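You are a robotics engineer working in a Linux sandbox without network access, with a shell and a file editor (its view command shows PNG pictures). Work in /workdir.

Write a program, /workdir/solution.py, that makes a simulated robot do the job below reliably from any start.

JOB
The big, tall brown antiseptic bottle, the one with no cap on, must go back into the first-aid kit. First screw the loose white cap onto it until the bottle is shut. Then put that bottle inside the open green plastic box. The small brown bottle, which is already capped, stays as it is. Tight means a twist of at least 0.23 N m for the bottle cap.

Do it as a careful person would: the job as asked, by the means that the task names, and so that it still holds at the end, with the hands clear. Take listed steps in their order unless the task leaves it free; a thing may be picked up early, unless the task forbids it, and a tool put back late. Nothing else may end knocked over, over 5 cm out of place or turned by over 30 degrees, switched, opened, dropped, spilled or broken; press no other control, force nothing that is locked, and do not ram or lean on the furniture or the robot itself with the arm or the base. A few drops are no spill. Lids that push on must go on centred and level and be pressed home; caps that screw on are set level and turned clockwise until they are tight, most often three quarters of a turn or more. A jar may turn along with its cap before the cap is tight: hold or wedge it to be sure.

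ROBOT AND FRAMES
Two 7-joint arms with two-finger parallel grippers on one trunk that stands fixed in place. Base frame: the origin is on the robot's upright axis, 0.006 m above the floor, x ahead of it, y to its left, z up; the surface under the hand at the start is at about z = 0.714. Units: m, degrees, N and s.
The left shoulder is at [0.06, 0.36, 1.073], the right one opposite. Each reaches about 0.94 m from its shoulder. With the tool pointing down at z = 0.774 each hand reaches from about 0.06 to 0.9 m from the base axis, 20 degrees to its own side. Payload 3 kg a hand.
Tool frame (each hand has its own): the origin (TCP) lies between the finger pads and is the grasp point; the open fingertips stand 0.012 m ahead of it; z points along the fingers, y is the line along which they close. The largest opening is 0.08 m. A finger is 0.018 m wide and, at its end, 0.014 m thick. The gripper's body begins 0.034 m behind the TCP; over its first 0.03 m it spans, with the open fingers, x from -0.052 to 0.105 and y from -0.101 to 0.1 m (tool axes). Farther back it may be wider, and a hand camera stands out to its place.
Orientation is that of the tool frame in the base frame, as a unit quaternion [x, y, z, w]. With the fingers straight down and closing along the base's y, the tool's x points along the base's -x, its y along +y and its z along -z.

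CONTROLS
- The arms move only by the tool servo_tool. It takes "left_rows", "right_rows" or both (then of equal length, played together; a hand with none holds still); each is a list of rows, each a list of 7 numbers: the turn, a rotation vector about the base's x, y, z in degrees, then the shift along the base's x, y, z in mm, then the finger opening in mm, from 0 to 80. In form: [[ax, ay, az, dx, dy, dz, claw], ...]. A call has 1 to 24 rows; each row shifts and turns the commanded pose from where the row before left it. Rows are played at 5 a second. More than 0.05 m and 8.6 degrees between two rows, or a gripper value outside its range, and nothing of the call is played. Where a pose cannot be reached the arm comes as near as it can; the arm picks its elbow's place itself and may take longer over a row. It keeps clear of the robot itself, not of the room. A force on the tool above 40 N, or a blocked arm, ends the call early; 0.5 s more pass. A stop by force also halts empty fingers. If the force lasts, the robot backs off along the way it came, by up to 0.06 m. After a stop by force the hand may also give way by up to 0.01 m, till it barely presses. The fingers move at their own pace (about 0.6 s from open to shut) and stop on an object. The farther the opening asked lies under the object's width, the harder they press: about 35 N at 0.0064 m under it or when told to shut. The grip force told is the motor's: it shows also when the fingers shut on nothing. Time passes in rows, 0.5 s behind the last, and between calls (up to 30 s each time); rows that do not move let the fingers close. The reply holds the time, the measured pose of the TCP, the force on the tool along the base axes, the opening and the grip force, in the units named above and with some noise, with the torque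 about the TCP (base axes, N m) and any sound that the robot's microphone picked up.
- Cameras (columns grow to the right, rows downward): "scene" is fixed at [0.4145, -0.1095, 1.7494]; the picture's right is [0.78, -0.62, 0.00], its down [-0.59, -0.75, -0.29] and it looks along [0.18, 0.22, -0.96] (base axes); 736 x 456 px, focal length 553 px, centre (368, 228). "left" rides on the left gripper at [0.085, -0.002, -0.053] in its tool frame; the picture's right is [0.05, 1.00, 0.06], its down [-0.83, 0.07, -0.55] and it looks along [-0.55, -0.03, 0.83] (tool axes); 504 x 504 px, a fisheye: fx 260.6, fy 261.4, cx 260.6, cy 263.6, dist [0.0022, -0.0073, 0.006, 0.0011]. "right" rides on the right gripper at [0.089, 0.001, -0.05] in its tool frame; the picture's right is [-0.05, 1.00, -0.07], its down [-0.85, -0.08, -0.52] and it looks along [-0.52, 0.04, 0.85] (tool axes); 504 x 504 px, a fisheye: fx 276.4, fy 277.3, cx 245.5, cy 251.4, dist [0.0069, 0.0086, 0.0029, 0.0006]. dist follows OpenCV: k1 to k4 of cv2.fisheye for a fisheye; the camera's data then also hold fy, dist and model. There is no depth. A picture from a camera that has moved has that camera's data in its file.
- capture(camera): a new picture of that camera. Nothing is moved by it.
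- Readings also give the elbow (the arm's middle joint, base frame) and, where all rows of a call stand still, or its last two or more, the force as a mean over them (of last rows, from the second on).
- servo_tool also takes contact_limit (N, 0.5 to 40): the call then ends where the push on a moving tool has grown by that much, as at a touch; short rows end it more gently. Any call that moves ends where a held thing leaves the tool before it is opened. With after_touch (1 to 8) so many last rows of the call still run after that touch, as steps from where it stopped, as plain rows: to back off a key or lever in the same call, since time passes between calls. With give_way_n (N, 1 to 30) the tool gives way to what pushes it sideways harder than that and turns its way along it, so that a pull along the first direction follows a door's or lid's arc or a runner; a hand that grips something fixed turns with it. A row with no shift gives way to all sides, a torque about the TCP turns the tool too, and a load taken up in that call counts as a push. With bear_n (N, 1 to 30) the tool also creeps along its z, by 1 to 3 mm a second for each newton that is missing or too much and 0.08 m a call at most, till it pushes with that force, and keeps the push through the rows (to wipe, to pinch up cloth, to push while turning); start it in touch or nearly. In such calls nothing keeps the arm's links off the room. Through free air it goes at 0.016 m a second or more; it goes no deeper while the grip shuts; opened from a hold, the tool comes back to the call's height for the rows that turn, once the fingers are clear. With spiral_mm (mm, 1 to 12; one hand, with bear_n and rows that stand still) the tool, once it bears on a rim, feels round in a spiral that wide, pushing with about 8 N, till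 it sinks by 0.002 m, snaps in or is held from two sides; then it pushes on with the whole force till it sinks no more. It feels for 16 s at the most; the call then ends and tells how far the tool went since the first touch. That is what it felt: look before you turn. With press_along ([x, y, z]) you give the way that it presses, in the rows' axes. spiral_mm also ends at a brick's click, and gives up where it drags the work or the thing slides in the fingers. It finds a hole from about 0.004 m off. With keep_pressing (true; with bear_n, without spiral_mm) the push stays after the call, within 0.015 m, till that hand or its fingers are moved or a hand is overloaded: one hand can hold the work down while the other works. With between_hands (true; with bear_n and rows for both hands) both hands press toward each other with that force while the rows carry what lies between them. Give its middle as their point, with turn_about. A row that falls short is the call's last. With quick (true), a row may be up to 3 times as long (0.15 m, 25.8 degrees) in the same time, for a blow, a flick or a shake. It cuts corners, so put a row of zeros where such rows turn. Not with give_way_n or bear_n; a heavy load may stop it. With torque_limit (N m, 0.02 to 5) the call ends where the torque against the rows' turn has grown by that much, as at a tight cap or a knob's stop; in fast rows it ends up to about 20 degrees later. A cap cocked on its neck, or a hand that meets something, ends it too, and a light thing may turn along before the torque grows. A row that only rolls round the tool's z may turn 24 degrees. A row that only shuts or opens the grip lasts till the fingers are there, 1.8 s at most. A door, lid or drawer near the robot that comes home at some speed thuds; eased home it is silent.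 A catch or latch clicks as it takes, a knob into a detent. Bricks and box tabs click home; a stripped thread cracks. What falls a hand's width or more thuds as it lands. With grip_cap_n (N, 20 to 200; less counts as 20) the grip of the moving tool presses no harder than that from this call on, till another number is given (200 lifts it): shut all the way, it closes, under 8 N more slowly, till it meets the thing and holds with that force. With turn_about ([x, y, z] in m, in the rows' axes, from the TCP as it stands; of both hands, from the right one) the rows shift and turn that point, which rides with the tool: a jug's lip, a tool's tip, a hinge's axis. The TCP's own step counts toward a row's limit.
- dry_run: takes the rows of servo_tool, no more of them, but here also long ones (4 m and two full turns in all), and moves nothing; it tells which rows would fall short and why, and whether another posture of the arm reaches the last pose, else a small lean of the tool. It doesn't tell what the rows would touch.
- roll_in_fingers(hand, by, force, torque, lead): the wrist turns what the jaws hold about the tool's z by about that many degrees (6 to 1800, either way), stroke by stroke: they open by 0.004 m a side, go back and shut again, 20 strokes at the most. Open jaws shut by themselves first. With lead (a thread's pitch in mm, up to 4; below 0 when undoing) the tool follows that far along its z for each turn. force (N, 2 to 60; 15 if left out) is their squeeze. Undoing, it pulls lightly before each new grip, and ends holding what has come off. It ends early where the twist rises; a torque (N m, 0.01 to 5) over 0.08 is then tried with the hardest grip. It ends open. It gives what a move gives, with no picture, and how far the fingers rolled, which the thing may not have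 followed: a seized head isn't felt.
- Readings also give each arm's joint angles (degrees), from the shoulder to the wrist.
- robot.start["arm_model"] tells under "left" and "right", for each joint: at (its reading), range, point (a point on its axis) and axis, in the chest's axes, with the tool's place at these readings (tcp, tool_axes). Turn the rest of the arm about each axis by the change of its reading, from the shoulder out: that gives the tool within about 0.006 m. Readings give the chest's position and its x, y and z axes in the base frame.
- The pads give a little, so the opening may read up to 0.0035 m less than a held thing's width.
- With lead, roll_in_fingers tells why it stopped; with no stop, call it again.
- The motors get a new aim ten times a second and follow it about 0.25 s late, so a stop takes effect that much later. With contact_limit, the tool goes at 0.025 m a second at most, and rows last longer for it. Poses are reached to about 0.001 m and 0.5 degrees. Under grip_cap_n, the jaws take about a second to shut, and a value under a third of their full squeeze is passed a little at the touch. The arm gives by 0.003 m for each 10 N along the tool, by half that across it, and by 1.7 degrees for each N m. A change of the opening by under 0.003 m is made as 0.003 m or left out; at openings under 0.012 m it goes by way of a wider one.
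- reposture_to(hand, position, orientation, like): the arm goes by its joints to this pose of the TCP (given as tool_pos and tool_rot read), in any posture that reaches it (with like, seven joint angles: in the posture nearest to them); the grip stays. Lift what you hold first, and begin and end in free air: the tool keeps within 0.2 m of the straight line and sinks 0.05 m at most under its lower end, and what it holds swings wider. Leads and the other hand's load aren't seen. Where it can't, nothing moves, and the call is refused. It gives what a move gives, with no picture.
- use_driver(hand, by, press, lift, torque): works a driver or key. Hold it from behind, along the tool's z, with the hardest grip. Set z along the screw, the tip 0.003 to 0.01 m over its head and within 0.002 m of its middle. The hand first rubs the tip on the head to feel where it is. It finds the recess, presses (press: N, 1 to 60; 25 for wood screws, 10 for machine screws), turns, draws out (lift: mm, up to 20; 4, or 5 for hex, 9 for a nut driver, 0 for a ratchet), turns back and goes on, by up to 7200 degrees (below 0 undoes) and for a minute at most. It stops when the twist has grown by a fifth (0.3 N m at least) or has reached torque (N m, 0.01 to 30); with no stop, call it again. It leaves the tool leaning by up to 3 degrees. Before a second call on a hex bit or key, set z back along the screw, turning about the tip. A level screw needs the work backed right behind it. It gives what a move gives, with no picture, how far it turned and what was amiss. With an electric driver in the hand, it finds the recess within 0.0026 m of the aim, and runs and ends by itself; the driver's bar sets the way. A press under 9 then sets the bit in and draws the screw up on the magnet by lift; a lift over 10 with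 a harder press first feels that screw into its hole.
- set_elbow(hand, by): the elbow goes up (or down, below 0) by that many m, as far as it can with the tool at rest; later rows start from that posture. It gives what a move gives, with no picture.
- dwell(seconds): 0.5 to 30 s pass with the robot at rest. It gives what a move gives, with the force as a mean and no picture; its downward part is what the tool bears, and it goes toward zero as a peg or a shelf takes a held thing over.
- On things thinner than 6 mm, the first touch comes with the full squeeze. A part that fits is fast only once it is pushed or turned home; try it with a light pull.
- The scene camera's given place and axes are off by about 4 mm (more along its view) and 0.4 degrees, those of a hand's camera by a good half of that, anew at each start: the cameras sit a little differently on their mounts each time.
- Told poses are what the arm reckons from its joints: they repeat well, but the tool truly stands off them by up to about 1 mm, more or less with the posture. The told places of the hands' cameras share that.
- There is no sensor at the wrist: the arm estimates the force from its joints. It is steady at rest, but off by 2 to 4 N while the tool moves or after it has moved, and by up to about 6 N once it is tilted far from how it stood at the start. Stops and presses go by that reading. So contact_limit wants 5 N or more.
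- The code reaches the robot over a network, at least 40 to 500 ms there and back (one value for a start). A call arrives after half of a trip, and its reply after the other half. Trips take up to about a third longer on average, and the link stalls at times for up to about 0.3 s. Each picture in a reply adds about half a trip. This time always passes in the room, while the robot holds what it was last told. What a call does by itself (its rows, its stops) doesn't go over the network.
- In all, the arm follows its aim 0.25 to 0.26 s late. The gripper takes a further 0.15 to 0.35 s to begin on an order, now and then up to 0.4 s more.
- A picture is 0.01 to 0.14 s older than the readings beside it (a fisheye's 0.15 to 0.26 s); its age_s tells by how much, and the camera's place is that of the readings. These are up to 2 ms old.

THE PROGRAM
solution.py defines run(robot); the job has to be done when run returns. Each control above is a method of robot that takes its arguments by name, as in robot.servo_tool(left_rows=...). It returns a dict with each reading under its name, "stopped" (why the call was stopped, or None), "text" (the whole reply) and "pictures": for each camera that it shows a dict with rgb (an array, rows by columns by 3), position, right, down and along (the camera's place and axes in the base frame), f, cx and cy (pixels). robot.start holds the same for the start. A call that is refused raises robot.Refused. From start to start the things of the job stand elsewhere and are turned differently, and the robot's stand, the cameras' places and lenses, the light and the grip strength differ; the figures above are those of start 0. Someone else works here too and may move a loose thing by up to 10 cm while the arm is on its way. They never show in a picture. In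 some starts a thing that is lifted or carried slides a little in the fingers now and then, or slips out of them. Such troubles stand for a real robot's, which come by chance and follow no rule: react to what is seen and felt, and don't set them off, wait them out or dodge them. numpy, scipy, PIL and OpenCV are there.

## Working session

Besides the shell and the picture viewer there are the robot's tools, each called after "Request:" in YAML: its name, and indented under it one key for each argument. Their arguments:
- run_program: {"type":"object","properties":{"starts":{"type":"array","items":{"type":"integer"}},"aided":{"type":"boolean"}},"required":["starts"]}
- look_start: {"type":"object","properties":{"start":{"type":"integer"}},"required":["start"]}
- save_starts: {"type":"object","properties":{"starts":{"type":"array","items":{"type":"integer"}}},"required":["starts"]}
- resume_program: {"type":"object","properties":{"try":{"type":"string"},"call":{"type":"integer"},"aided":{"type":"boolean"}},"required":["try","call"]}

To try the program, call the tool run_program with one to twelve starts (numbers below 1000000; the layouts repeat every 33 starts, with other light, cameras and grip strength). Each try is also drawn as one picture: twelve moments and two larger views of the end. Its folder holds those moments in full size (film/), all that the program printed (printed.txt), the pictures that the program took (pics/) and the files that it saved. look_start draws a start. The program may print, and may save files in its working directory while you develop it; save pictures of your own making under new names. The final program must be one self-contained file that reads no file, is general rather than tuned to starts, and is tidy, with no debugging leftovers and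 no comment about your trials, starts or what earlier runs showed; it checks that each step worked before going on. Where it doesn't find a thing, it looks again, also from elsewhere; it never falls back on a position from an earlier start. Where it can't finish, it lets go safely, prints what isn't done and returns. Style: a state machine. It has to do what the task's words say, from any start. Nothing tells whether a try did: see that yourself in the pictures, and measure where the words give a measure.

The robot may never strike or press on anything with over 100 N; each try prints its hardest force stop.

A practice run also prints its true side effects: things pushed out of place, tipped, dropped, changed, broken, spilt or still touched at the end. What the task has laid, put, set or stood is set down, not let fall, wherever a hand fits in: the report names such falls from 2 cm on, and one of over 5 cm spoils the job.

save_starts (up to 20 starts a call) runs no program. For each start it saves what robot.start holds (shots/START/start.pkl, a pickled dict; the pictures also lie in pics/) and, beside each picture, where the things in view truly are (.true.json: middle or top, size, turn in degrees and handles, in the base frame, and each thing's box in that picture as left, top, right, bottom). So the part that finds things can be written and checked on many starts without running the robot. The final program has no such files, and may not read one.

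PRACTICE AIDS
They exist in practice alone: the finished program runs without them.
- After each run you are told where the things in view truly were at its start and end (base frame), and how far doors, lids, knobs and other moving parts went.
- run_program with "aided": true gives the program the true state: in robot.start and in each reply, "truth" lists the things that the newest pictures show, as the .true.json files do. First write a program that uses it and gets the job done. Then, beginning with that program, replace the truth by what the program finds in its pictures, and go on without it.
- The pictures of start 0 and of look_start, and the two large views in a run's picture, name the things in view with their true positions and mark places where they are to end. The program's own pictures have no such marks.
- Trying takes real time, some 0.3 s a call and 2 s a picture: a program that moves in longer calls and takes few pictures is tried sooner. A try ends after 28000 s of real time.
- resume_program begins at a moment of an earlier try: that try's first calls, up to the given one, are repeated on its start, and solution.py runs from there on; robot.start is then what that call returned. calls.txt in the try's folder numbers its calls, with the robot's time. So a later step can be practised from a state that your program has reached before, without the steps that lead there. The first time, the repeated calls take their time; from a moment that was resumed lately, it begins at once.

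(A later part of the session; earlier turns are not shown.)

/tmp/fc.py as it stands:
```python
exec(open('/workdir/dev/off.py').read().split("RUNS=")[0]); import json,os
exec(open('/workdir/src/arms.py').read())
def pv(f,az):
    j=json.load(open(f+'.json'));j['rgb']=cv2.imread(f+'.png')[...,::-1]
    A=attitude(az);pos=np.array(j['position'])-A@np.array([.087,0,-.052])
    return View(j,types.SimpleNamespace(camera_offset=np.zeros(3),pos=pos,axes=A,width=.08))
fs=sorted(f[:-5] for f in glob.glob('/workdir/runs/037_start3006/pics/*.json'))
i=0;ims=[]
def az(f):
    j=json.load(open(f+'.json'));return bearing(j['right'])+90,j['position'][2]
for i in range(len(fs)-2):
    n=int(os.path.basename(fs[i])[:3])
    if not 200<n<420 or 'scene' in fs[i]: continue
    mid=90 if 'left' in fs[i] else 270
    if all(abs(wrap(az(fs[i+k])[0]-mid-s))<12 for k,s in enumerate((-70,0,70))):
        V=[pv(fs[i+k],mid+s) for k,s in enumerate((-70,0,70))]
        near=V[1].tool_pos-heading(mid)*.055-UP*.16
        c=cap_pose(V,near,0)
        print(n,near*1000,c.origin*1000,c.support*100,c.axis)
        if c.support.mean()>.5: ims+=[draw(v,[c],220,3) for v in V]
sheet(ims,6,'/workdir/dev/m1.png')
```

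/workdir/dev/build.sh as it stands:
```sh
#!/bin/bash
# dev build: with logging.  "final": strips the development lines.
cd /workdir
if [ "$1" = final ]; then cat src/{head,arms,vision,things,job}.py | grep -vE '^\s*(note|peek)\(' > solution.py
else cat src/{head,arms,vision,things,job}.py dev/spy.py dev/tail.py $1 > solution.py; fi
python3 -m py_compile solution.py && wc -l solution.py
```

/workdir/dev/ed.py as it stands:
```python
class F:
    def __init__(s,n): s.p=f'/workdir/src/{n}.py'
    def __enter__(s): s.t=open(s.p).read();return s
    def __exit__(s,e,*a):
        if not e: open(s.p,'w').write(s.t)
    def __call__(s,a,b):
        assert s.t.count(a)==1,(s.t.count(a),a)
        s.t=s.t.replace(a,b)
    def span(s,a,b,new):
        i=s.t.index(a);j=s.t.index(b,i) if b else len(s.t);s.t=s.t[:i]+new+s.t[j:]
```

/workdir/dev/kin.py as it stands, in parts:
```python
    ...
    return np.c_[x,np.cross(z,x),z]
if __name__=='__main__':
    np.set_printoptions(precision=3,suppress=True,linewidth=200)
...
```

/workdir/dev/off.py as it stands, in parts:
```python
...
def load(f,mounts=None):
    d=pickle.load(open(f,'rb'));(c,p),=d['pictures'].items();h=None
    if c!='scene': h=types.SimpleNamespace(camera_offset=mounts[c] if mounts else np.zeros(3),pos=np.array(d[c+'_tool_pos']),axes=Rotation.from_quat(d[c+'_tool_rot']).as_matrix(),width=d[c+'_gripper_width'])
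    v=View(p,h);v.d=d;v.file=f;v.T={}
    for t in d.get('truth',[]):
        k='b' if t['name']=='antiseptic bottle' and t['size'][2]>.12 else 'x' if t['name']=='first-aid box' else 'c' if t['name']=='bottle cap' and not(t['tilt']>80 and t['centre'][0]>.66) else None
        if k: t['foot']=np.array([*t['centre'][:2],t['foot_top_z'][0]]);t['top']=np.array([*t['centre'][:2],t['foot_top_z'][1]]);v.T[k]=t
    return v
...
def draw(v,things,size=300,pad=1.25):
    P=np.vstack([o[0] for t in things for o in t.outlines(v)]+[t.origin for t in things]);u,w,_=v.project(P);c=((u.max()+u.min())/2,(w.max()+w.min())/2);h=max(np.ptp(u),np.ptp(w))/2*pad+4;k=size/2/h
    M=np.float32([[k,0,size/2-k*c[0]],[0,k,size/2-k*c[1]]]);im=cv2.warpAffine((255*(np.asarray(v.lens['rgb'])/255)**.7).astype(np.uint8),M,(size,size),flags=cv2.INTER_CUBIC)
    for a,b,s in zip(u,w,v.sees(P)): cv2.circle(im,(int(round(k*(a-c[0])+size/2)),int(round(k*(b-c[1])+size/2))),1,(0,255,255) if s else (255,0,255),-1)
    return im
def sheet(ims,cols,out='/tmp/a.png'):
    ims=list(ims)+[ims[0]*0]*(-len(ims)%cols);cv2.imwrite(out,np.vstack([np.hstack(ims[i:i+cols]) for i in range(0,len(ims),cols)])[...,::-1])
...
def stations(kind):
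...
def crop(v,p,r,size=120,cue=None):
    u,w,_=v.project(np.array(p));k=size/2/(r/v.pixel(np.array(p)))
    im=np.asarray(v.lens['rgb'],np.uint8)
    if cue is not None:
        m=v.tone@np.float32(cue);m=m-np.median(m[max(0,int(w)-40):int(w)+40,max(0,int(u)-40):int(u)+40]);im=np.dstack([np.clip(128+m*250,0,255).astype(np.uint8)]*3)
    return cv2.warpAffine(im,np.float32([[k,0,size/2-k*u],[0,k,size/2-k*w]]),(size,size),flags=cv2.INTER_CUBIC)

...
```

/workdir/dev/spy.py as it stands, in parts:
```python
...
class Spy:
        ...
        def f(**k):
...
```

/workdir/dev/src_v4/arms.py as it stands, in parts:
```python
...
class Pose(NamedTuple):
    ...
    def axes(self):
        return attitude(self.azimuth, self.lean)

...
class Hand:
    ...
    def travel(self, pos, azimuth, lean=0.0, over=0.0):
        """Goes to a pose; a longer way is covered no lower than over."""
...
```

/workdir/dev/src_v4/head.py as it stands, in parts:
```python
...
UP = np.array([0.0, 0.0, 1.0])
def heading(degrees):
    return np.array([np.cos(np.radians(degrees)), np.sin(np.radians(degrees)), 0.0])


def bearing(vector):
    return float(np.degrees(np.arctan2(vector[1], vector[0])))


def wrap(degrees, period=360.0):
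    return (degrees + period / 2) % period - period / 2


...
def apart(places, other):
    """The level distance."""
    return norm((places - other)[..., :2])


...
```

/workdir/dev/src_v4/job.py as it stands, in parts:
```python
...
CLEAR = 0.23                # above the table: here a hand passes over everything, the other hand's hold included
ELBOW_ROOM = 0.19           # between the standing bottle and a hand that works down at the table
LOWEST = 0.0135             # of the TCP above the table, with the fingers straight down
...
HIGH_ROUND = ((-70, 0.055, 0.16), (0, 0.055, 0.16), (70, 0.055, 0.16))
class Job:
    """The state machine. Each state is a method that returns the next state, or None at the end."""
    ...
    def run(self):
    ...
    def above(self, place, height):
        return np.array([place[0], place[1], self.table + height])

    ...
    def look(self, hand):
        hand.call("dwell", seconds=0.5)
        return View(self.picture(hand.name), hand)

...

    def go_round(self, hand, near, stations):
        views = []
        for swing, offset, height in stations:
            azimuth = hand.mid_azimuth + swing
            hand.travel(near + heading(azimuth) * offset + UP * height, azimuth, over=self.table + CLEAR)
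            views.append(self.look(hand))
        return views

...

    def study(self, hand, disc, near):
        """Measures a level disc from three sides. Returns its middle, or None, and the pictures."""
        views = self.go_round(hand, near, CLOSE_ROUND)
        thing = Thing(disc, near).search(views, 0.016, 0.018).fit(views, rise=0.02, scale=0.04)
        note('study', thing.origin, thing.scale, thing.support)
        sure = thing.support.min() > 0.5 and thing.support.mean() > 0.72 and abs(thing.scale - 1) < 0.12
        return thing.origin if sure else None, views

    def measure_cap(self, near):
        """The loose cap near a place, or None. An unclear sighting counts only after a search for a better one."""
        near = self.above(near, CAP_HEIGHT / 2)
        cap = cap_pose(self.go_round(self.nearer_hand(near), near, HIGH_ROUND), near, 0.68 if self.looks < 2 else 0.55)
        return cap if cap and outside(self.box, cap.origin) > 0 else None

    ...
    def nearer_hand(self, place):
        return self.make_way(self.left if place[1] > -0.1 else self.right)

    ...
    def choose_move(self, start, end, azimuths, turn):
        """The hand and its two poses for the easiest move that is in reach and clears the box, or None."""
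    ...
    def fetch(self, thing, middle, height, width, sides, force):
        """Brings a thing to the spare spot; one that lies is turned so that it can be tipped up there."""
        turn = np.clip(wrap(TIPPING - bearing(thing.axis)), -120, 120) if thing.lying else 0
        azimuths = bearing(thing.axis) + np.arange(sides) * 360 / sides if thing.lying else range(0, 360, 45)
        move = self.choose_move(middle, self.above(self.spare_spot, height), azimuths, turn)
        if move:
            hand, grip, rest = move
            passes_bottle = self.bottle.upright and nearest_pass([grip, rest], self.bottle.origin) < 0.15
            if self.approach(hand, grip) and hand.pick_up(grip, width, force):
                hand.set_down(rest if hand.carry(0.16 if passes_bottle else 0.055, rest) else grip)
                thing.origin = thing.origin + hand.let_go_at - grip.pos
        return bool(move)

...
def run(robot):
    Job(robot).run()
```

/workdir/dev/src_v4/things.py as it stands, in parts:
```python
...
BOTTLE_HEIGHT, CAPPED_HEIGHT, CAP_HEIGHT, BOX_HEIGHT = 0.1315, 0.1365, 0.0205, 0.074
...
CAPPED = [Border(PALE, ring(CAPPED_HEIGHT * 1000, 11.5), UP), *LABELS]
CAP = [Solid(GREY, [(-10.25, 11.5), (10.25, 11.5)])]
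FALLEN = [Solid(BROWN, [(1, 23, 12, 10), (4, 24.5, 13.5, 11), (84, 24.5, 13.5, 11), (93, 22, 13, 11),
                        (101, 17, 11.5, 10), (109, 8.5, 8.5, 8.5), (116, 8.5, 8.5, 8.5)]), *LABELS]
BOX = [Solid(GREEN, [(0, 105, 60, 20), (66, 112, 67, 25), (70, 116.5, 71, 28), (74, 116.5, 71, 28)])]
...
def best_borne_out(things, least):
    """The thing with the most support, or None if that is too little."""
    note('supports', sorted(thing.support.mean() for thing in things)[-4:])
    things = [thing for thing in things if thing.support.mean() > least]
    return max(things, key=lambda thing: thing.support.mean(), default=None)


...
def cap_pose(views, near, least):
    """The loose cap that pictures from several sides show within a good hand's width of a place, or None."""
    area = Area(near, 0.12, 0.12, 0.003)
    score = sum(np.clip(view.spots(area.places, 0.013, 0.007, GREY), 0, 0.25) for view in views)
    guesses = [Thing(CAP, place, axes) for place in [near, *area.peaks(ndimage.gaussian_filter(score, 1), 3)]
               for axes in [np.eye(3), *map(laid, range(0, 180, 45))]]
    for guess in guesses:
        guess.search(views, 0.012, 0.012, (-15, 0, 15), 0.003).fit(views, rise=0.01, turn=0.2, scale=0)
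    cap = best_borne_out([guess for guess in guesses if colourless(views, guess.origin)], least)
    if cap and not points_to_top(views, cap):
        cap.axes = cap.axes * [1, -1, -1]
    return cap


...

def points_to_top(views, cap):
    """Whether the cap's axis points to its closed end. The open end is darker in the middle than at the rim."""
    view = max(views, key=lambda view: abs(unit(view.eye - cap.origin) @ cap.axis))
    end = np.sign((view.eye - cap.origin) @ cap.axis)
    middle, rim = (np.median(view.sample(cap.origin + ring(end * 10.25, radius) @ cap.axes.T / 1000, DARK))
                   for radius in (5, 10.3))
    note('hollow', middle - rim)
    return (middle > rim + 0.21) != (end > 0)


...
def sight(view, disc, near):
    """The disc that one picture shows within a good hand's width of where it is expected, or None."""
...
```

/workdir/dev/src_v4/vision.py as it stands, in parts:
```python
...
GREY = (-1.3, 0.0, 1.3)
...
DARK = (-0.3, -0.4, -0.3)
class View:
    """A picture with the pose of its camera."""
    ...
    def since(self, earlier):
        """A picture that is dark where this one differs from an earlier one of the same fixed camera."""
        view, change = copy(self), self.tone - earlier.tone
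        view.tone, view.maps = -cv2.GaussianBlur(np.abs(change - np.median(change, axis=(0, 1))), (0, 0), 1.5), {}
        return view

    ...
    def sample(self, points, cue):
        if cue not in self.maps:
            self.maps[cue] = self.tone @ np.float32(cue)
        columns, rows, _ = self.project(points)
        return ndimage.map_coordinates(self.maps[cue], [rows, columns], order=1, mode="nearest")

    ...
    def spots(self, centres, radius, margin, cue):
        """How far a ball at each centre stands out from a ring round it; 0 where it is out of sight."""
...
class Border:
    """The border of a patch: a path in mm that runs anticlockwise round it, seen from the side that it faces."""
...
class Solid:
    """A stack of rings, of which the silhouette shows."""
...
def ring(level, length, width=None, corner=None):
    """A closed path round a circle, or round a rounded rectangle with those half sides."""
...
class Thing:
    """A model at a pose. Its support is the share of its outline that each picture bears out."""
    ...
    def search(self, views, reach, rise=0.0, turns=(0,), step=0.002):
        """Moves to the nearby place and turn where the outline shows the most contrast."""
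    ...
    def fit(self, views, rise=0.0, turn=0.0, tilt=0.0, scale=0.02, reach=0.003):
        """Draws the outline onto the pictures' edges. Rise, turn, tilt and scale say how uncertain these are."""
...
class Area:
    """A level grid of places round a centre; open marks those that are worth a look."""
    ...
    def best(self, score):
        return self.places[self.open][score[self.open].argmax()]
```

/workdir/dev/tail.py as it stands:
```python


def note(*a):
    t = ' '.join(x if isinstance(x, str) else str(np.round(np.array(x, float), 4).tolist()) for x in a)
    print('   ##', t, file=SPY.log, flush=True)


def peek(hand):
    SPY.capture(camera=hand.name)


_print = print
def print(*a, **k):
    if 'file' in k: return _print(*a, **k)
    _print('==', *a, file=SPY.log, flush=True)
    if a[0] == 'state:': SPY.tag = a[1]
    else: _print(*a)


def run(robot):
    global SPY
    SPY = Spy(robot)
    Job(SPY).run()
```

View /workdir/dev/m1.png

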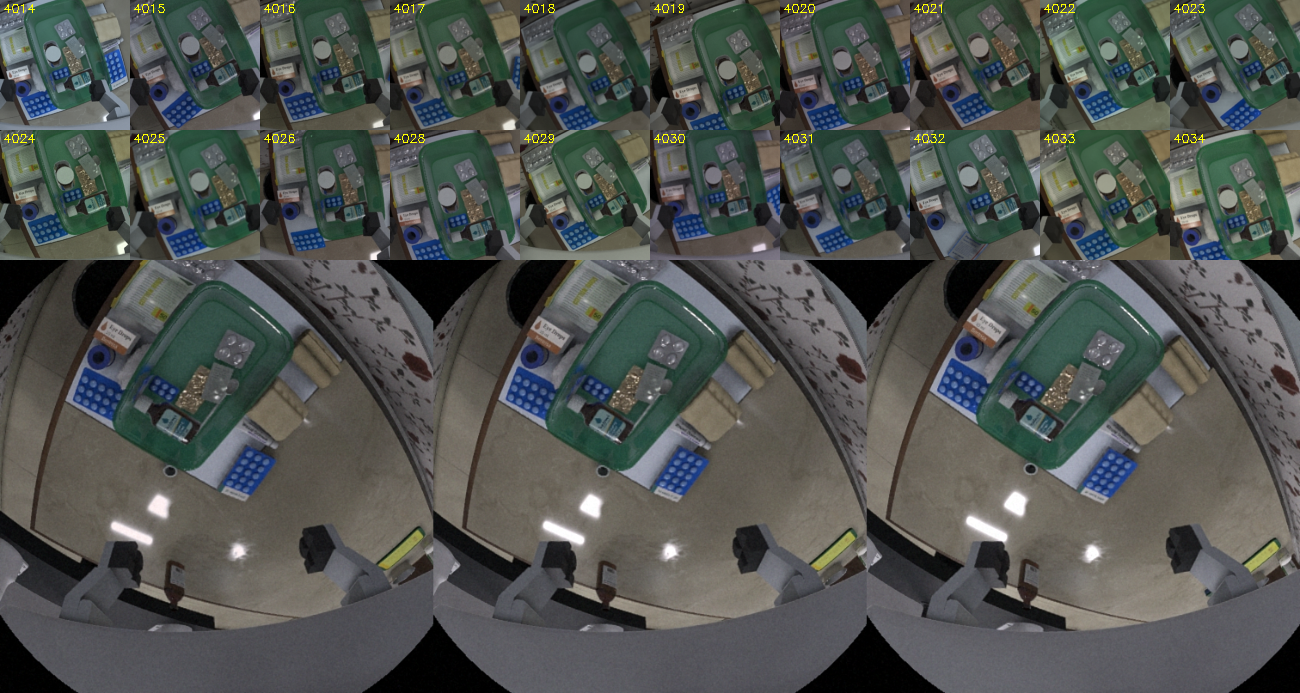

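```bash
cd /workdir && cat > /tmp/fc3.py <<'E'
exec(open('/tmp/fc.py').read().split("fs=sorted")[0])
key=lambda f:int(f.split('/')[-1].split('_')[0])
fs=sorted((f[:-5] for f in glob.glob('/workdir/runs/054_start4027/pics/*.json')),key=key)
def az(f):
    j=json.load(open(f+'.json'));return bearing(j['right'])+90,np.array(j['position'])
ims=[];skip=0
for i in range(len(fs)):
    n=key(fs[i])
    if n<150: continue
    if skip: skip-=1;continue
    if 'scene' in fs[i]: print(n,'scene');continue
    mid=90 if 'left' in fs[i] else 270
    if i+2<len(fs) and all(abs(wrap(az(fs[i+k])[0]-mid-s))<12 for k,s in enumerate((-70,0,70))):
        V=[pv(fs[i+k],mid+s) for k,s in enumerate((-70,0,70))]
        near=V[1].tool_pos-heading(mid)*.055-UP*.16
        c=cap_pose(V,near,0);skip=2
        print(n,mid,near*1000,*((c.origin*1000,c.support*100,c.axis) if c else ()))
        if c and apart(near,np.array([.68,.12,0]))<.1 and len(ims)<6: ims+=[draw(v,[c],200,3) for v in V]
    elif az(fs[i])[1][2]<1.1: print(n,mid,'odd',round(az(fs[i])[0]),az(fs[i])[1]*1000)
sheet(ims,6,'/workdir/dev/m1.png')
E
python3 /tmp/fc3.py
```

```text
151 90 odd 157 [377.7 129.8 940.6]
160 scene
164 90 [624.8 280.5 728.8] [725.8 175.9 739.9] [46.7  6.7 18.3] [0. 0. 1.]
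176 90 [440.7 -83.9 729. ] [443.4 -72.7 735.1] [38.3 23.3 43.3] [-0.  1.  0.]
189 90 [601.4 268.7 728.9]
201 90 [688.6 116.2 729.1] [766.7 147.2 733.1] [82.8 46.7  8.3] [-0.2  1.   0. ]
213 90 [296.8 153.4 728.6] [291.2 158.5 717.6] [ 5.  31.7 25. ] [1.  0.1 0. ]
225 90 [458.  -65.5 729.1] [451.3 -75.9 734.4] [46.7 23.3 50. ] [-1.   0.3 -0. ]
240 scene
245 90 odd 17 [449.2 347.3 941. ]
248 90 odd 88 [314.5 438.8 941.1]
251 90 odd 88 [313.7 438.6 941. ]
257 90 [624.3 279.7 728.8] [751.2 209.9 736.1] [20.  45.  43.3] [-0.3  1.   0. ]
269 90 [440.4 -88.2 729.3] [443.5 -71.6 734.1] [36.7 31.7 53.3] [0. 1. 0.]
281 90 [600.7 267.9 728.7]
291 90 odd 48 [ 867.8  159.7 1000.3]
295 90 odd 54 [861.9 163.8 989.7]
298 90 odd 157 [702.2  64.7 940.5]
302 90 odd 36 [924.7 333.4 999.1]
306 90 odd 88 [816.8 436.  940.6]
310 90 odd 158 [685.6 338.5 940.9]
318 scene
323 90 [440.9 -87.4 728.3] [441.5 -71.9 714.4] [63.3 15.  28.3] [1.  0.1 0. ]
335 90 [525.4 288.6 729.1] [523.1 371.1 742.9] [ 0.  68.3 31.7] [-0.1  1.   0. ]
346 90 [625.3 280.1 728.7] [717.2 158.4 729.5] [75.  0.  0.] [-1.  -0.3 -0. ]
359 270 [ 442.8 -124.1  731.7] [445.8 -77.7 739.5] [38.3 31.  31.7] [ 1.  -0.1  0. ]
371 90 odd 44 [ 883.1  221.  1065.4]
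374 90 odd 45 [ 882.6  221.5 1064.4]
377 90 odd 48 [ 878.5  222.6 1062.3]
```

View /workdir/dev/m1.png

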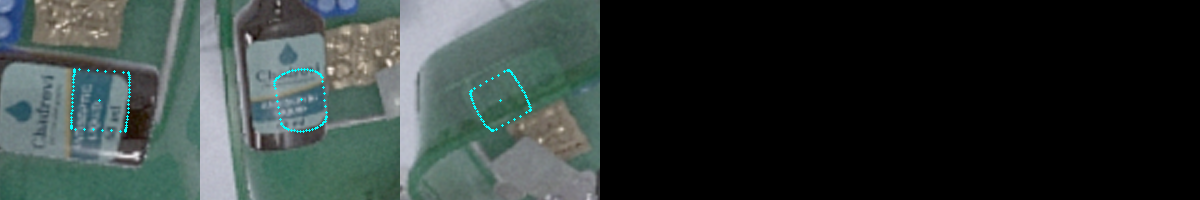

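```bash
cd /workdir && cat > /tmp/fc4.py <<'E'
exec(open('/tmp/fc.py').read().split("fs=sorted")[0])
key=lambda f:int(f.split('/')[-1].split('_')[0])
D='/workdir/runs/054_start4027/pics/'
fs=sorted((f[:-5] for f in glob.glob(D+'*.json')),key=key)
i=[key(f) for f in fs].index(201)
V=[pv(fs[i+k],90+s) for k,s in enumerate((-70,0,70))]
near=V[1].tool_pos-heading(90)*.055-UP*.16
def sv(f):
    j=json.load(open(f+'.json'));j['rgb']=cv2.imread(f+'.png')[...,::-1];return View(j)
S=[sv(f) for f in fs if 'scene' in f and key(f)>0]
ch=S[1].since(S[0])
if __name__=='__main__':
    A=Area(near,.03,.03,.002)
    for s in S[1:]:
        sc=s.since(S[0]).spots(A.places,.012,.014,DARK);print(sc.max(),A.best(sc)*1000)
    sheet([crop(v,near,.04,240) for v in V]+[crop(S[1],near,.04,240),crop(ch,near,.04,240,DARK)],5,'/workdir/dev/m1.png')
E
sed -i 's/split("RUNS=")\[0\]/replace("RUNS=","R_=")/' /tmp/fc.py; python3 /tmp/fc4.py; python3 - <<'E'
exec(open('/workdir/dev/off.py').read())
for s in stations('c'): print(s.name, s.t and (s.t['centre'],s.t['tilt']), round(s.box['centre'][0]-s.t['centre'][0],3) if s.t else None, len(s.study))
E
```

```text
0.56264544 [694.6 112.2 729.1]
0.5597895 [694.6 112.2 729.1]
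0.036288083 [658.6  88.2 729.1]
2001clying0 ([0.446, 0.127, 0.73], 90) 0.33 3
2001clying1 ([0.423, 0.156, 0.73], 90) 0.353 3
2001clying2 ([0.41, -0.059, 0.73], 90) 0.366 3
2002cflip0 ([0.458, 0.087, 0.739], 90) 0.324 3
2002cflip1 ([0.655, -0.009, 0.739], 90) 0.127 3
2002clying0 ([0.46, 0.087, 0.739], 90) 0.322 3
2002clying1 ([0.41, -0.11, 0.738], 0) 0.372 3
2002clying2 ([0.507, 0.08, 0.738], 0) 0.275 3
2004cflip0 ([0.452, 0.121, 0.737], 180) 0.358 3
2004cflip1 None None 3
2004clying0 ([0.457, 0.123, 0.738], 90) 0.353 3
2004clying1 ([0.506, 0.131, 0.738], 90) 0.304 3
2004clying2 ([0.487, 0.197, 0.738], 90) 0.323 3
2004clying3 ([0.45, 0.118, 0.738], 90) 0.36 3
2004clying4 ([0.642, 0.09, 0.738], 90) 0.168 3
2004cup0 ([0.546, 0.116, 0.737], 0) 0.264 3
2005cflip0 ([0.45, -0.026, 0.724], 180) 0.388 3
2005cflip1 None None 3
2005clying0 ([0.453, -0.021, 0.725], 90) 0.385 3
2005clying1 ([0.468, -0.16, 0.725], 90) 0.37 3
2005clying2 ([0.452, -0.014, 0.725], 90) 0.386 3
2005clying3 ([0.445, -0.026, 0.725], 90) 0.393 3
2005clying4 ([0.669, -0.058, 0.725], 90) 0.169 3
2005cup0 ([0.573, -0.026, 0.724], 0) 0.265 3
2007cflip0 ([0.454, 0.075, 0.725], 180) 0.441 3
2007cflip1 ([0.72, 0.005, 0.725], 180) 0.175 3
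2007clying0 ([0.462, 0.075, 0.726], 90) 0.433 3
2007clying1 ([0.437, 0.035, 0.726], 90) 0.458 3
2007clying2 ([0.445, 0.021, 0.726], 90) 0.45 3
2007clying3 ([0.448, 0.073, 0.726], 90) 0.447 3
2007clying4 ([0.714, 0.008, 0.726], 90) 0.181 3
2007cup0 ([0.643, 0.072, 0.725], 0) 0.252 3
2008cflip0 None None 3
2008cflip1 ([0.664, 0.085, 0.725], 180) 0.172 3
2008clying0 ([0.453, 0.11, 0.726], 90) 0.383 3
2008clying1 ([0.467, -0.109, 0.726], 90) 0.369 3
2008clying2 ([0.388, -0.158, 0.726], 90) 0.448 3
2008clying3 ([0.449, 0.102, 0.726], 90) 0.387 3
2008clying4 ([0.662, 0.082, 0.726], 90) 0.174 3
2008cup0 ([0.578, 0.098, 0.725], 0) 0.258 3
2011cflip0 None None 3
2011cflip1 None None 3
2011clying0 ([0.456, 0.125, 0.731], 90) 0.31 3
2011clying1 ([0.392, 0.002, 0.731], 90) 0.374 3
2011clying2 ([0.299, 0.061, 0.731], 89) 0.467 3
2011clying3 ([0.447, 0.12, 0.731], 90) 0.319 3
2011clying4 ([0.596, 0.101, 0.731], 90) 0.17 3
2011cup0 ([0.501, 0.119, 0.73], 0) 0.265 3
```

View /workdir/dev/m1.png

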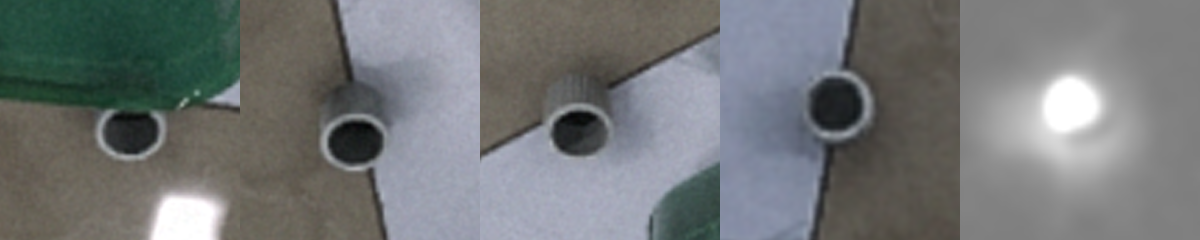

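```bash
cd /workdir && cat > /tmp/fc5.py <<'E'
exec(open('/tmp/fc.py').read().split("fs=sorted")[0])
from multiprocessing import Pool
key=lambda f:int(f.split('/')[-1].split('_')[0])
def az(f):
    j=json.load(open(f+'.json'));return bearing(j['right'])+90
def triples(run,lo,hi):
    fs=sorted((f[:-5] for f in glob.glob(f'/workdir/runs/{run}/pics/*.json')),key=key)
    for i in range(len(fs)-2):
        if not lo<key(fs[i])<hi or 'scene' in fs[i]: continue
        mid=90 if 'left' in fs[i] else 270
        if all(abs(wrap(az(fs[i+k])-mid-s))<12 for k,s in enumerate((-70,0,70))):
            V=[pv(fs[i+k],mid+s) for k,s in enumerate((-70,0,70))]
            yield f'{run[-4:]}_{key(fs[i])}',V,V[1].tool_pos-heading(mid)*.055-UP*.16
HOLLOW=[Border(DARK,ring(-10.25,9.3)[::-1],-UP)]
SHADED=[Solid(DARK,[(-10.25,11.5),(10.25,11.5)])]
FLIP=np.diag([1.,-1,-1])
def best(M,V,near,AX,scale=0):
    return max((Thing(M,near,a).search(V,.012,.012,(-15,0,15),.003).fit(V,rise=.01,turn=.2,scale=scale) for a in AX),key=lambda t:t.support.mean())
def cases():
    yield from triples('054_start4027',150,400)
    yield from triples('037_start3006',200,420)
    for s in stations('c'):
        if s.t is None or s.t['tilt']>170 or s.box['centre'][0]-s.t['centre'][0]<.2:
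            V=s.study;n=np.array(s.t['centre']) if s.t else None
            if n is None: n=V[1].tool_pos-V[1].tool_axes[:,0]*.055;n[2]=s.table+.01
            yield s.name+(f":{s.t['tilt']}" if s.t else ':?'),V,n
if __name__=='__main__':
  AX=[np.eye(3),*map(laid,range(0,180,45))];ims=[]
  for name,V,near in cases():
    a,b,c=best(CAP,V,near,AX),best(SHADED,V,near,AX),best(HOLLOW,V,near,[FLIP],.05)
    print(name,(near*1000).round(),*[(t.support*100).round() for t in (a,b,c)],round(c.scale,2),((c.origin-near)*1000).round())
    if name in('2002cflip1:90','2004cflip1:?','2005cflip1:?','2011cflip1:?'): ims+=[crop(v,near,.05,110) for v in V]
  sheet(ims,12,'/workdir/dev/m1.png')
E
timeout 560 python3 /tmp/fc5.py | tr -s ' ' | sed 's/\. / /g; s/\.\]/]/g'
```

```text
4027_164 [625 280 729] [0 0 0] [ 3 0 25] [ 0 0 25] 1.0 [11 -1 8]
4027_176 [441 -84 729] [38 23 43] [37 62 60] [40 17 42] 1.0 [-7 -9 13]
4027_189 [601 269 729] [0 0 0] [20 0 0] [0 0 0] 1.0 [-11 4 -9]
4027_201 [689 116 729] [37 55 18] [50 47 42] [ 42 100 54] 0.95 [-2 -6 -5]
4027_213 [297 153 729] [ 5 32 25] [50 23 0] [50 25 0] 1.01 [-17 2 4]
4027_225 [458 -66 729] [47 23 50] [37 73 53] [21 65 4] 1.07 [-9 14 -3]
4027_257 [624 280 729] [0 0 0] [ 0 0 22] [ 0 0 23] 1.0 [ 7 9 11]
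4027_269 [440 -88 729] [23 17 52] [32 47 52] [33 19 62] 1.02 [-6 -6 13]
4027_281 [601 268 729] [0 0 0] [0 0 2] [0 6 0] 1.0 [ -6 3 -12]
4027_323 [441 -87 728] [47 0 50] [20 47 52] [33 21 52] 1.01 [-7 -6 14]
4027_335 [525 289 729] [22 22 15] [17 0 0] [0 0 0] 1.0 [11 8 -1]
4027_346 [625 280 729] [0 0 0] [ 2 0 20] [ 2 0 21] 1.0 [10 10 6]
4027_359 [ 443 -124 732] [25 0 27] [25 62 18] [ 0 62 0] 1.03 [ 7 -3 19]
3006_211 [526 -18 736] [0 0 0] [18 2 12] [21 0 0] 1.0 [-15 -9 2]
3006_230 [ 442 -164 743] [30 7 57] [40 67 48] [31 25 44] 1.0 [ 7 2 -13]
3006_243 [582 -65 737] [0 0 0] [13 0 0] [19 0 0] 1.0 [-15 -4 16]
3006_255 [578 -42 736] [0 0 0] [0 2 0] [21 0 0] 1.0 [-12 -17 11]
3006_269 [ 439 -137 743] [48 8 55] [28 42 40] [42 19 25] 1.01 [-13 -13 11]
3006_282 [766 155 736] [57 22 43] [57 32 62] [100 100 85] 1.03 [-12 -6 8]
3006_295 [ 759 -229 743] [62 58 62] [15 48 52] [25 31 21] 1.0 [ -5 8 -11]
3006_316 [565 66 737] [0 0 0] [18 0 0] [25 0 0] 1.0 [-17 -11 16]
3006_334 [672 144 736] [78 33 58] [78 35 65] [56 44 48] 0.9 [ 9 -1 -14]
3006_353 [ 442 -163 742] [37 8 50] [40 63 57] [40 2 31] 0.99 [ 9 3 -13]
3006_366 [582 -66 736] [0 0 0] [18 0 2] [15 0 4] 1.0 [-14 -8 13]
3006_377 [578 -41 736] [0 0 0] [0 2 0] [0 0 0] 1.0 [ -0 4 -12]
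3006_391 [ 438 -135 742] [50 8 58] [27 40 35] [50 15 21] 1.0 [-12 -14 11]
3006_403 [ 706 -188 742] [58 60 37] [40 30 48] [29 38 40] 1.03 [10 11 -2]
3006_416 [766 155 737] [63 23 53] [50 27 65] [100 100 90] 1.02 [-12 -6 8]
2002cflip1:90 [655 -9 739] [17 2 23] [13 45 43] [25 15 42] 0.98 [10 13 -3]
2004cflip0:180 [452 121 737] [82 90 87] [52 45 67] [100 100 100] 0.94 [0 1 2]
2004cflip1:? [660 74 736] [63 55 43] [52 42 63] [100 100 100] 0.94 [-15 18 2]
2004clying4:90 [642 90 738] [77 47 60] [35 50 40] [50 38 56] 0.99 [ 3 5 -21]
2005cflip0:180 [450 -26 724] [98 82 98] [48 45 57] [100 100 100] 0.93 [-0 -0 2]
2005cflip1:? [686 -87 724] [75 60 73] [55 25 62] [100 100 100] 0.93 [-17 20 2]
2005clying4:90 [669 -58 725] [93 43 57] [38 45 32] [60 50 58] 0.97 [ 6 5 -21]
2007cflip0:180 [454 75 725] [93 83 92] [55 25 47] [ 98 100 100] 0.94 [-1 -0 1]
2007cflip1:180 [720 5 725] [93 65 92] [30 43 62] [100 100 100] 0.93 [ 0 -1 1]
2007clying4:90 [714 8 726] [93 77 87] [47 33 17] [29 73 54] 0.97 [ -3 8 -18]
2008cflip0:? [467 86 724] [98 97 92] [42 33 65] [100 100 100] 0.97 [-15 20 2]
2008cflip1:180 [664 85 725] [98 68 97] [40 35 53] [100 100 100] 0.97 [-0 -0 1]
2008clying4:90 [662 82 726] [98 65 97] [20 32 42] [38 52 50] 0.99 [ 4 11 -14]
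2011cflip0:? [466 101 730] [ 92 100 100] [43 45 47] [100 100 100] 0.96 [-16 21 3]
2011cflip1:? [611 74 730] [100 57 82] [40 38 58] [100 100 100] 0.96 [-15 19 3]
2011clying4:90 [596 101 731] [87 50 68] [40 37 35] [54 60 31] 0.91 [ 5 8 -20]
```

View /workdir/dev/m1.png

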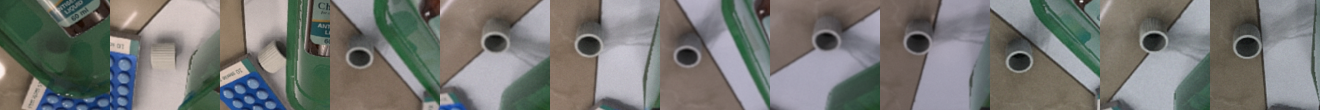

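```bash
cd /workdir && python3 - <<'E'
exec(open('dev/ed.py').read())
with F('things') as f:
    f('''CAP = [Solid(GREY, [(-10.25, 11.5), (10.25, 11.5)])]
''','''CAP = [Solid(GREY, [(-10.25, 11.5), (10.25, 11.5)])]
CAP_HOLLOW = [Border(DARK, ring(-10.25, 8.8)[::-1], -UP)]
''')
    f.span('''    cap = best_borne_out([guess for guess in guesses if colourless''','def points_to_top','''    cap = best_borne_out([guess for guess in guesses if colourless(views, guess)], least)
    if cap and not points_to_top(views, cap):
        cap.axes = cap.axes * [1, -1, -1]
    return cap or upturned_cap(views, near)


def upturned_cap(views, near):
    """The cap that stands on its top at a place, or None. Its hollow shows on a pale ground, too."""
    cap = Thing(CAP_HOLLOW, near, np.diag([1.0, -1.0, -1.0])).search(views, 0.014, 0.012).fit(views, rise=0.01)
    return cap if cap.support.mean() > 0.75 and colourless(views, cap) else None


def colourless(views, cap):
    """Whether the rims at both ends of a supposed cap are white or grey."""
    rims = (cap.origin + ring(level, 10.3) @ cap.axes.T / 1000 for level in (-10.25, 10.25))
    return all(np.median([view.sample(rim, GREY) for view in views]) < 0.55 for rim in rims)


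''')
with F('vision') as f:
    f.t=f.t.replace('trial','posed')
with F('job') as f:
    f('''ELBOW_ROOM =''','''FARTHEST = 0.75             # ahead of the base, for a hand that looks down on something
ELBOW_ROOM =''')
    f.span('    def go_round(','    def study(','''    def look_from(self, hand, near, swing, offset, height, farthest=FARTHEST):
        azimuth = hand.mid_azimuth + swing
        x, y, z = near + heading(azimuth) * offset + UP * height
        hand.travel(np.array([min(x, farthest), y, z]), azimuth, over=self.table + CLEAR)
        return self.look(hand)

    def go_round(self, hand, near, stations, farthest=FARTHEST):
        return [self.look_from(hand, near, *station, farthest) for station in stations]

    def spot(self, hand, disc, near):
        """Looks for a disc from a safe height and returns its middle, or None."""
        over, swing = self.above(near, CLEAR), (180 - hand.mid_azimuth) / 2
        seen = (sight(self.look_from(hand, over, 0, 0, 0), disc, near)
                or sight(self.look_from(hand, over + heading(hand.mid_azimuth) * 0.06, swing, 0, 0.06), disc, near))
        return seen.origin if seen else None

''')
    f('''        near = self.above(near, CAP_HEIGHT / 2)
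        cap = cap_pose(self.go_round(self.nearer_hand(near), near, HIGH_ROUND), near, 0.68 if self.looks < 2 else 0.55)
''','''        near, before_box = self.above(near, CAP_HEIGHT / 2), self.box.origin[0] - 0.165
        views = self.go_round(self.nearer_hand(near), near, HIGH_ROUND, min(before_box, FARTHEST))
        cap = cap_pose(views, near, 0.68 if self.looks < 2 else 0.55)
''')
    f('''        azimuths = bearing(thing.axis) + np.arange(sides) * 360 / sides if thing.lying else range(0, 360, 45)
        move = self.choose_move(middle, self.above(self.spare_spot, height), azimuths, turn)
''','''        first, step = (bearing(thing.axis), 360 / sides) if thing.lying else (self.box.yaw, 45)
        move = self.choose_move(middle, self.above(self.spare_spot, height), first + np.arange(0, 360, step), turn)
''')
E
cat > /tmp/fc6.py <<'E'
exec(open('/tmp/fc5.py').read().split("if __name__")[0])
def tints(V,c): return [round(float(np.median([v.sample(c.origin+ring(l,10.3)@c.axes.T/1000,GREY) for v in V])),2) for l in(-10.25,10.25)]
def more():
    yield from cases()
    for r in sorted(glob.glob('/workdir/runs/04[12]_*')): yield from triples(r.split('/')[-1],0,30)
out=[]
for name,V,near in more():
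    c=cap_pose(V,near,.55)
    if c: out.append(f"{name} d{apart(c.origin,near)*1000:.0f} s{c.support.mean()*100:.0f} z{c.axis[2]:.0f} t{max(tints(V,c))}")
    elif not name.startswith(('4027','3006')): out.append(name+' None')
    if name in('3006_282','3006_416'):
        h=Thing(CAP_HOLLOW, near, FLIP).search(V, 0.014, 0.012).fit(V, rise=0.01);out.append(f'spool {tints(V,h)}')
print(' | '.join(out))
E
timeout 570 python3 /tmp/fc6.py
cat > dev/resume_cap.py <<'E'


_ft = Job.find_table
def find_table(self):
    _ft(self)
    self.cap = Thing(CAP, NEAR); self.table = TRUE_TABLE
    return self.check_cap
Job.find_table = find_table
NEAR, TRUE_TABLE = [0.6886, 0.1162, 0.727], 0.717
E
dev/build.sh dev/resume_cap.py; tail -1 runs/054_start4027/calls.txt
```

```text
spool [1.12, 0.77] | spool [1.1, 0.79] | 2002cflip1:90 None | 2004cflip0:180 d1 s86 z-1 t-0.07 | 2004cflip1:? d23 s100 z-1 t-0.05 | 2004clying4:90 d1 s61 z0 t-0.03 | 2005cflip0:180 d0 s93 z-1 t-0.03 | 2005cflip1:? d26 s69 z-1 t-0.01 | 2005clying4:90 d1 s64 z-0 t0.02 | 2007cflip0:180 d1 s89 z-1 t-0.02 | 2007cflip1:180 d1 s83 z-1 t-0.01 | 2007clying4:90 d0 s86 z0 t-0.03 | 2008cflip0:? d25 s96 z-1 t0.04 | 2008cflip1:180 d0 s88 z-1 t0.06 | 2008clying4:90 d1 s87 z0 t0.06 | 2011cflip0:? d27 s97 z-1 t-0.0 | 2011cflip1:? d24 s79 z-1 t0.01 | 2011clying4:90 d1 s68 z0 t0.04 | 4002_20 d4 s91 z1 t0.05 | 4003_21 d2 s91 z1 t0.03 | 4004_19 d7 s94 z1 t0.08 | 4005_20 d1 s92 z1 t0.14 | 4006_20 d5 s87 z1 t0.02 | 4007_20 d3 s90 z1 t-0.03 | 4008_20 d11 s73 z1 t0.06 | 4009_20 d5 s89 z1 t-0.12 | 4010_20 d1 s92 z1 t-0.06 | 4011_20 d1 s87 z1 t-0.14 | 4012_20 d5 s85 z1 t-0.17 | 4013_20 d3 s90 z1 t0.02 | 4014_20 d7 s100 z1 t0.15 | 4015_19 d5 s77 z1 t0.06 | 4016_20 None | 4017_20 d8 s82 z1 t-0.08 | 4018_20 d7 s85 z1 t0.03 | 4019_20 d5 s62 z1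 t-0.09 | 4020_20 d5 s75 z1 t-0.02 | 4021_20 d3 s61 z1 t-0.14 | 4022_21 d6 s82 z1 t0.03 | 4023_20 d7 s83 z1 t0.02 | 4024_20 d7 s61 z1 t-0.02 | 4025_28 None
1344 solution.py
341 507.8 s dry_run
```

```bash
cd /workdir && ls && ls dev && cat dev/resume_cap.py && cat dev/build.sh && wc -l src/*.py solution.py && diff -r src dev/src_v4
```

```text
__pycache__
dev
pics
runs
shots
solution.py
src
start0
aided.py
arcs.py
base.py
build.sh
collect.py
e1.py
e2.py
e3.py
ed.py
ends.py
final_v4.py
forces.py
kin.py
lg.sh
lint.py
m1.png
m2.png
m3.png
mont.py
off.py
raise.py
resume_cap.py
resume_lying.py
resume_shut.py
shift.py
sn.py
spike.py
spy.py
src_v1
src_v2
src_v2b
src_v3
src_v4
st.sh
stick.py
stick2.py
summ.py
tail.py


_ft = Job.find_table
def find_table(self):
    _ft(self)
    self.cap = Thing(CAP, NEAR); self.table = TRUE_TABLE
    return self.check_cap
Job.find_table = find_table
NEAR, TRUE_TABLE = [0.6886, 0.1162, 0.727], 0.717
#!/bin/bash
# dev build: with logging.  "final": strips the development lines.
cd /workdir
if [ "$1" = final ]; then cat src/{head,arms,vision,things,job}.py | grep -vE '^\s*(note|peek)\(' > solution.py
else cat src/{head,arms,vision,things,job}.py dev/spy.py dev/tail.py $1 > solution.py; fi
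python3 -m py_compile solution.py && wc -l solution.py
   216 src/arms.py
    54 src/head.py
   587 src/job.py
   205 src/things.py
   227 src/vision.py
  1344 solution.py
  2633 total
diff -r src/job.py dev/src_v4/job.py
9d8
< FARTHEST = 0.75             # ahead of the base, for a hand that looks down on something
91,98c90,96
<     def look_from(self, hand, near, swing, offset, height, farthest=FARTHEST):
<         azimuth = hand.mid_azimuth + swing
<         x, y, z = near + heading(azimuth) * offset + UP * height
<         hand.travel(np.array([min(x, farthest), y, z]), azimuth, over=self.table + CLEAR)
<         return self.look(hand)
< 
<     def go_round(self, hand, near, stations, farthest=FARTHEST):
<         return [self.look_from(hand, near, *station, farthest) for station in stations]
---
>     def go_round(self, hand, near, stations):
>         views = []
>         for swing, offset, height in stations:
>             azimuth = hand.mid_azimuth + swing
>             hand.travel(near + heading(azimuth) * offset + UP * height, azimuth, over=self.table + CLEAR)
>             views.append(self.look(hand))
>         return views
102,104c100,104
<         over, swing = self.above(near, CLEAR), (180 - hand.mid_azimuth) / 2
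<         seen = (sight(self.look_from(hand, over, 0, 0, 0), disc, near)
<                 or sight(self.look_from(hand, over + heading(hand.mid_azimuth) * 0.06, swing, 0, 0.06), disc, near))
---
>         hand.travel(self.above(near, CLEAR), hand.mid_azimuth, over=self.table + CLEAR)
>         seen = sight(self.look(hand), disc, near)
>         if not seen:
>             hand.move(self.above(near, CLEAR + 0.06) + heading(hand.mid_azimuth) * 0.06, (hand.mid_azimuth + 180) / 2)
>             seen = sight(self.look(hand), disc, near)
117,119c117,118
<         near, before_box = self.above(near, CAP_HEIGHT / 2), self.box.origin[0] - 0.165
<         views = self.go_round(self.nearer_hand(near), near, HIGH_ROUND, min(before_box, FARTHEST))
<         cap = cap_pose(views, near, 0.68 if self.looks < 2 else 0.55)
---
>         near = self.above(near, CAP_HEIGHT / 2)
>         cap = cap_pose(self.go_round(self.nearer_hand(near), near, HIGH_ROUND), near, 0.68 if self.looks < 2 else 0.55)
185,186c184,185
<         first, step = (bearing(thing.axis), 360 / sides) if thing.lying else (self.box.yaw, 45)
<         move = self.choose_move(middle, self.above(self.spare_spot, height), first + np.arange(0, 360, step), turn)
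---
>         azimuths = bearing(thing.axis) + np.arange(sides) * 360 / sides if thing.lying else range(0, 360, 45)
>         move = self.choose_move(middle, self.above(self.spare_spot, height), azimuths, turn)
diff -r src/things.py dev/src_v4/things.py
25d24
< CAP_HOLLOW = [Border(DARK, ring(-10.25, 8.8)[::-1], -UP)]
90c89
<     cap = best_borne_out([guess for guess in guesses if colourless(views, guess)], least)
---
>     cap = best_borne_out([guess for guess in guesses if colourless(views, guess.origin)], least)
93c92
<     return cap or upturned_cap(views, near)
---
>     return cap
96,105c95,96
< def upturned_cap(views, near):
<     """The cap that stands on its top at a place, or None. Its hollow shows on a pale ground, too."""
<     cap = Thing(CAP_HOLLOW, near, np.diag([1.0, -1.0, -1.0])).search(views, 0.014, 0.012).fit(views, rise=0.01)
<     return cap if cap.support.mean() > 0.75 and colourless(views, cap) else None
< 
< 
< def colourless(views, cap):
<     """Whether the rims at both ends of a supposed cap are white or grey."""
<     rims = (cap.origin + ring(level, 10.3) @ cap.axes.T / 1000 for level in (-10.25, 10.25))
<     return all(np.median([view.sample(rim, GREY) for view in views]) < 0.55 for rim in rims)
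---
> def colourless(views, place):
>     return np.median([view.sample(place + ring(0, 7) / 1000, GREY) for view in views]) < 0.55
diff -r src/vision.py dev/src_v4/vision.py
169c169
<             posed = Thing(self.parts, self.origin, turned(turn) @ self.axes)
---
>             trial = Thing(self.parts, self.origin, turned(turn) @ self.axes)
172c172
<                 for points, normals, cue in posed.outlines(view):
---
>                 for points, normals, cue in trial.outlines(view):
176c176
<             options.append((total.max() / np.sqrt(count), self.origin + shifts[total.argmax(), 0], posed.axes))
---
>             options.append((total.max() / np.sqrt(count), self.origin + shifts[total.argmax(), 0], trial.axes))
```

Request:
resume_program:
  try: "054_start4027"
  call: 341

```text
start 4027: the program ran to its end; ended at 938 s after 257 calls; force stops 0; side effects: none; picture: runs/055_start4027/film.png
truly, at the start (base frame, m): antiseptic bottle middle [0.613, 0.268, 0.783], turned -161.0 degrees; first-aid box middle [0.84, 0.183, 0.754], turned -83.0 degrees; bottle cap middle [0.555, 0.194, 0.727], turned -91.0 degrees; tablet strip middle [0.713, 0.285, 0.719], turned 11.0 degrees; tape spool middle [0.77, 0.315, 0.729], turned -83.0 degrees; bottle cap middle [0.753, 0.216, 0.732], turned 7.0 degrees
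truly, at the end (base frame, m): antiseptic bottle middle [0.841, 0.218, 0.786], turned -176.0 degrees; first-aid box middle [0.84, 0.183, 0.754], turned -83.0 degrees; bottle cap middle [0.841, 0.218, 0.845], turned -128.0 degrees; tablet strip middle [0.713, 0.285, 0.719], turned 11.0 degrees; bottle cap middle [0.753, 0.216, 0.732], turned 7.0 degrees; tape spool middle [0.77, 0.315, 0.729], turned -83.0 degrees; short tablet strip middle [0.772, 0.233, 0.735], turned 97.0 degrees
The cap took a twist of 0.33 N m.
Done: the bottle is shut and in the box.
```

```bash
cd /workdir && cat runs/055_start4027/printed.txt | head -80; ls runs/055_start4027/pics | tail -4
```

```text
The cap took a twist of 0.33 N m.
Done: the bottle is shut and in the box.
643_left.json
643_left.png
653_left.json
653_left.png
```

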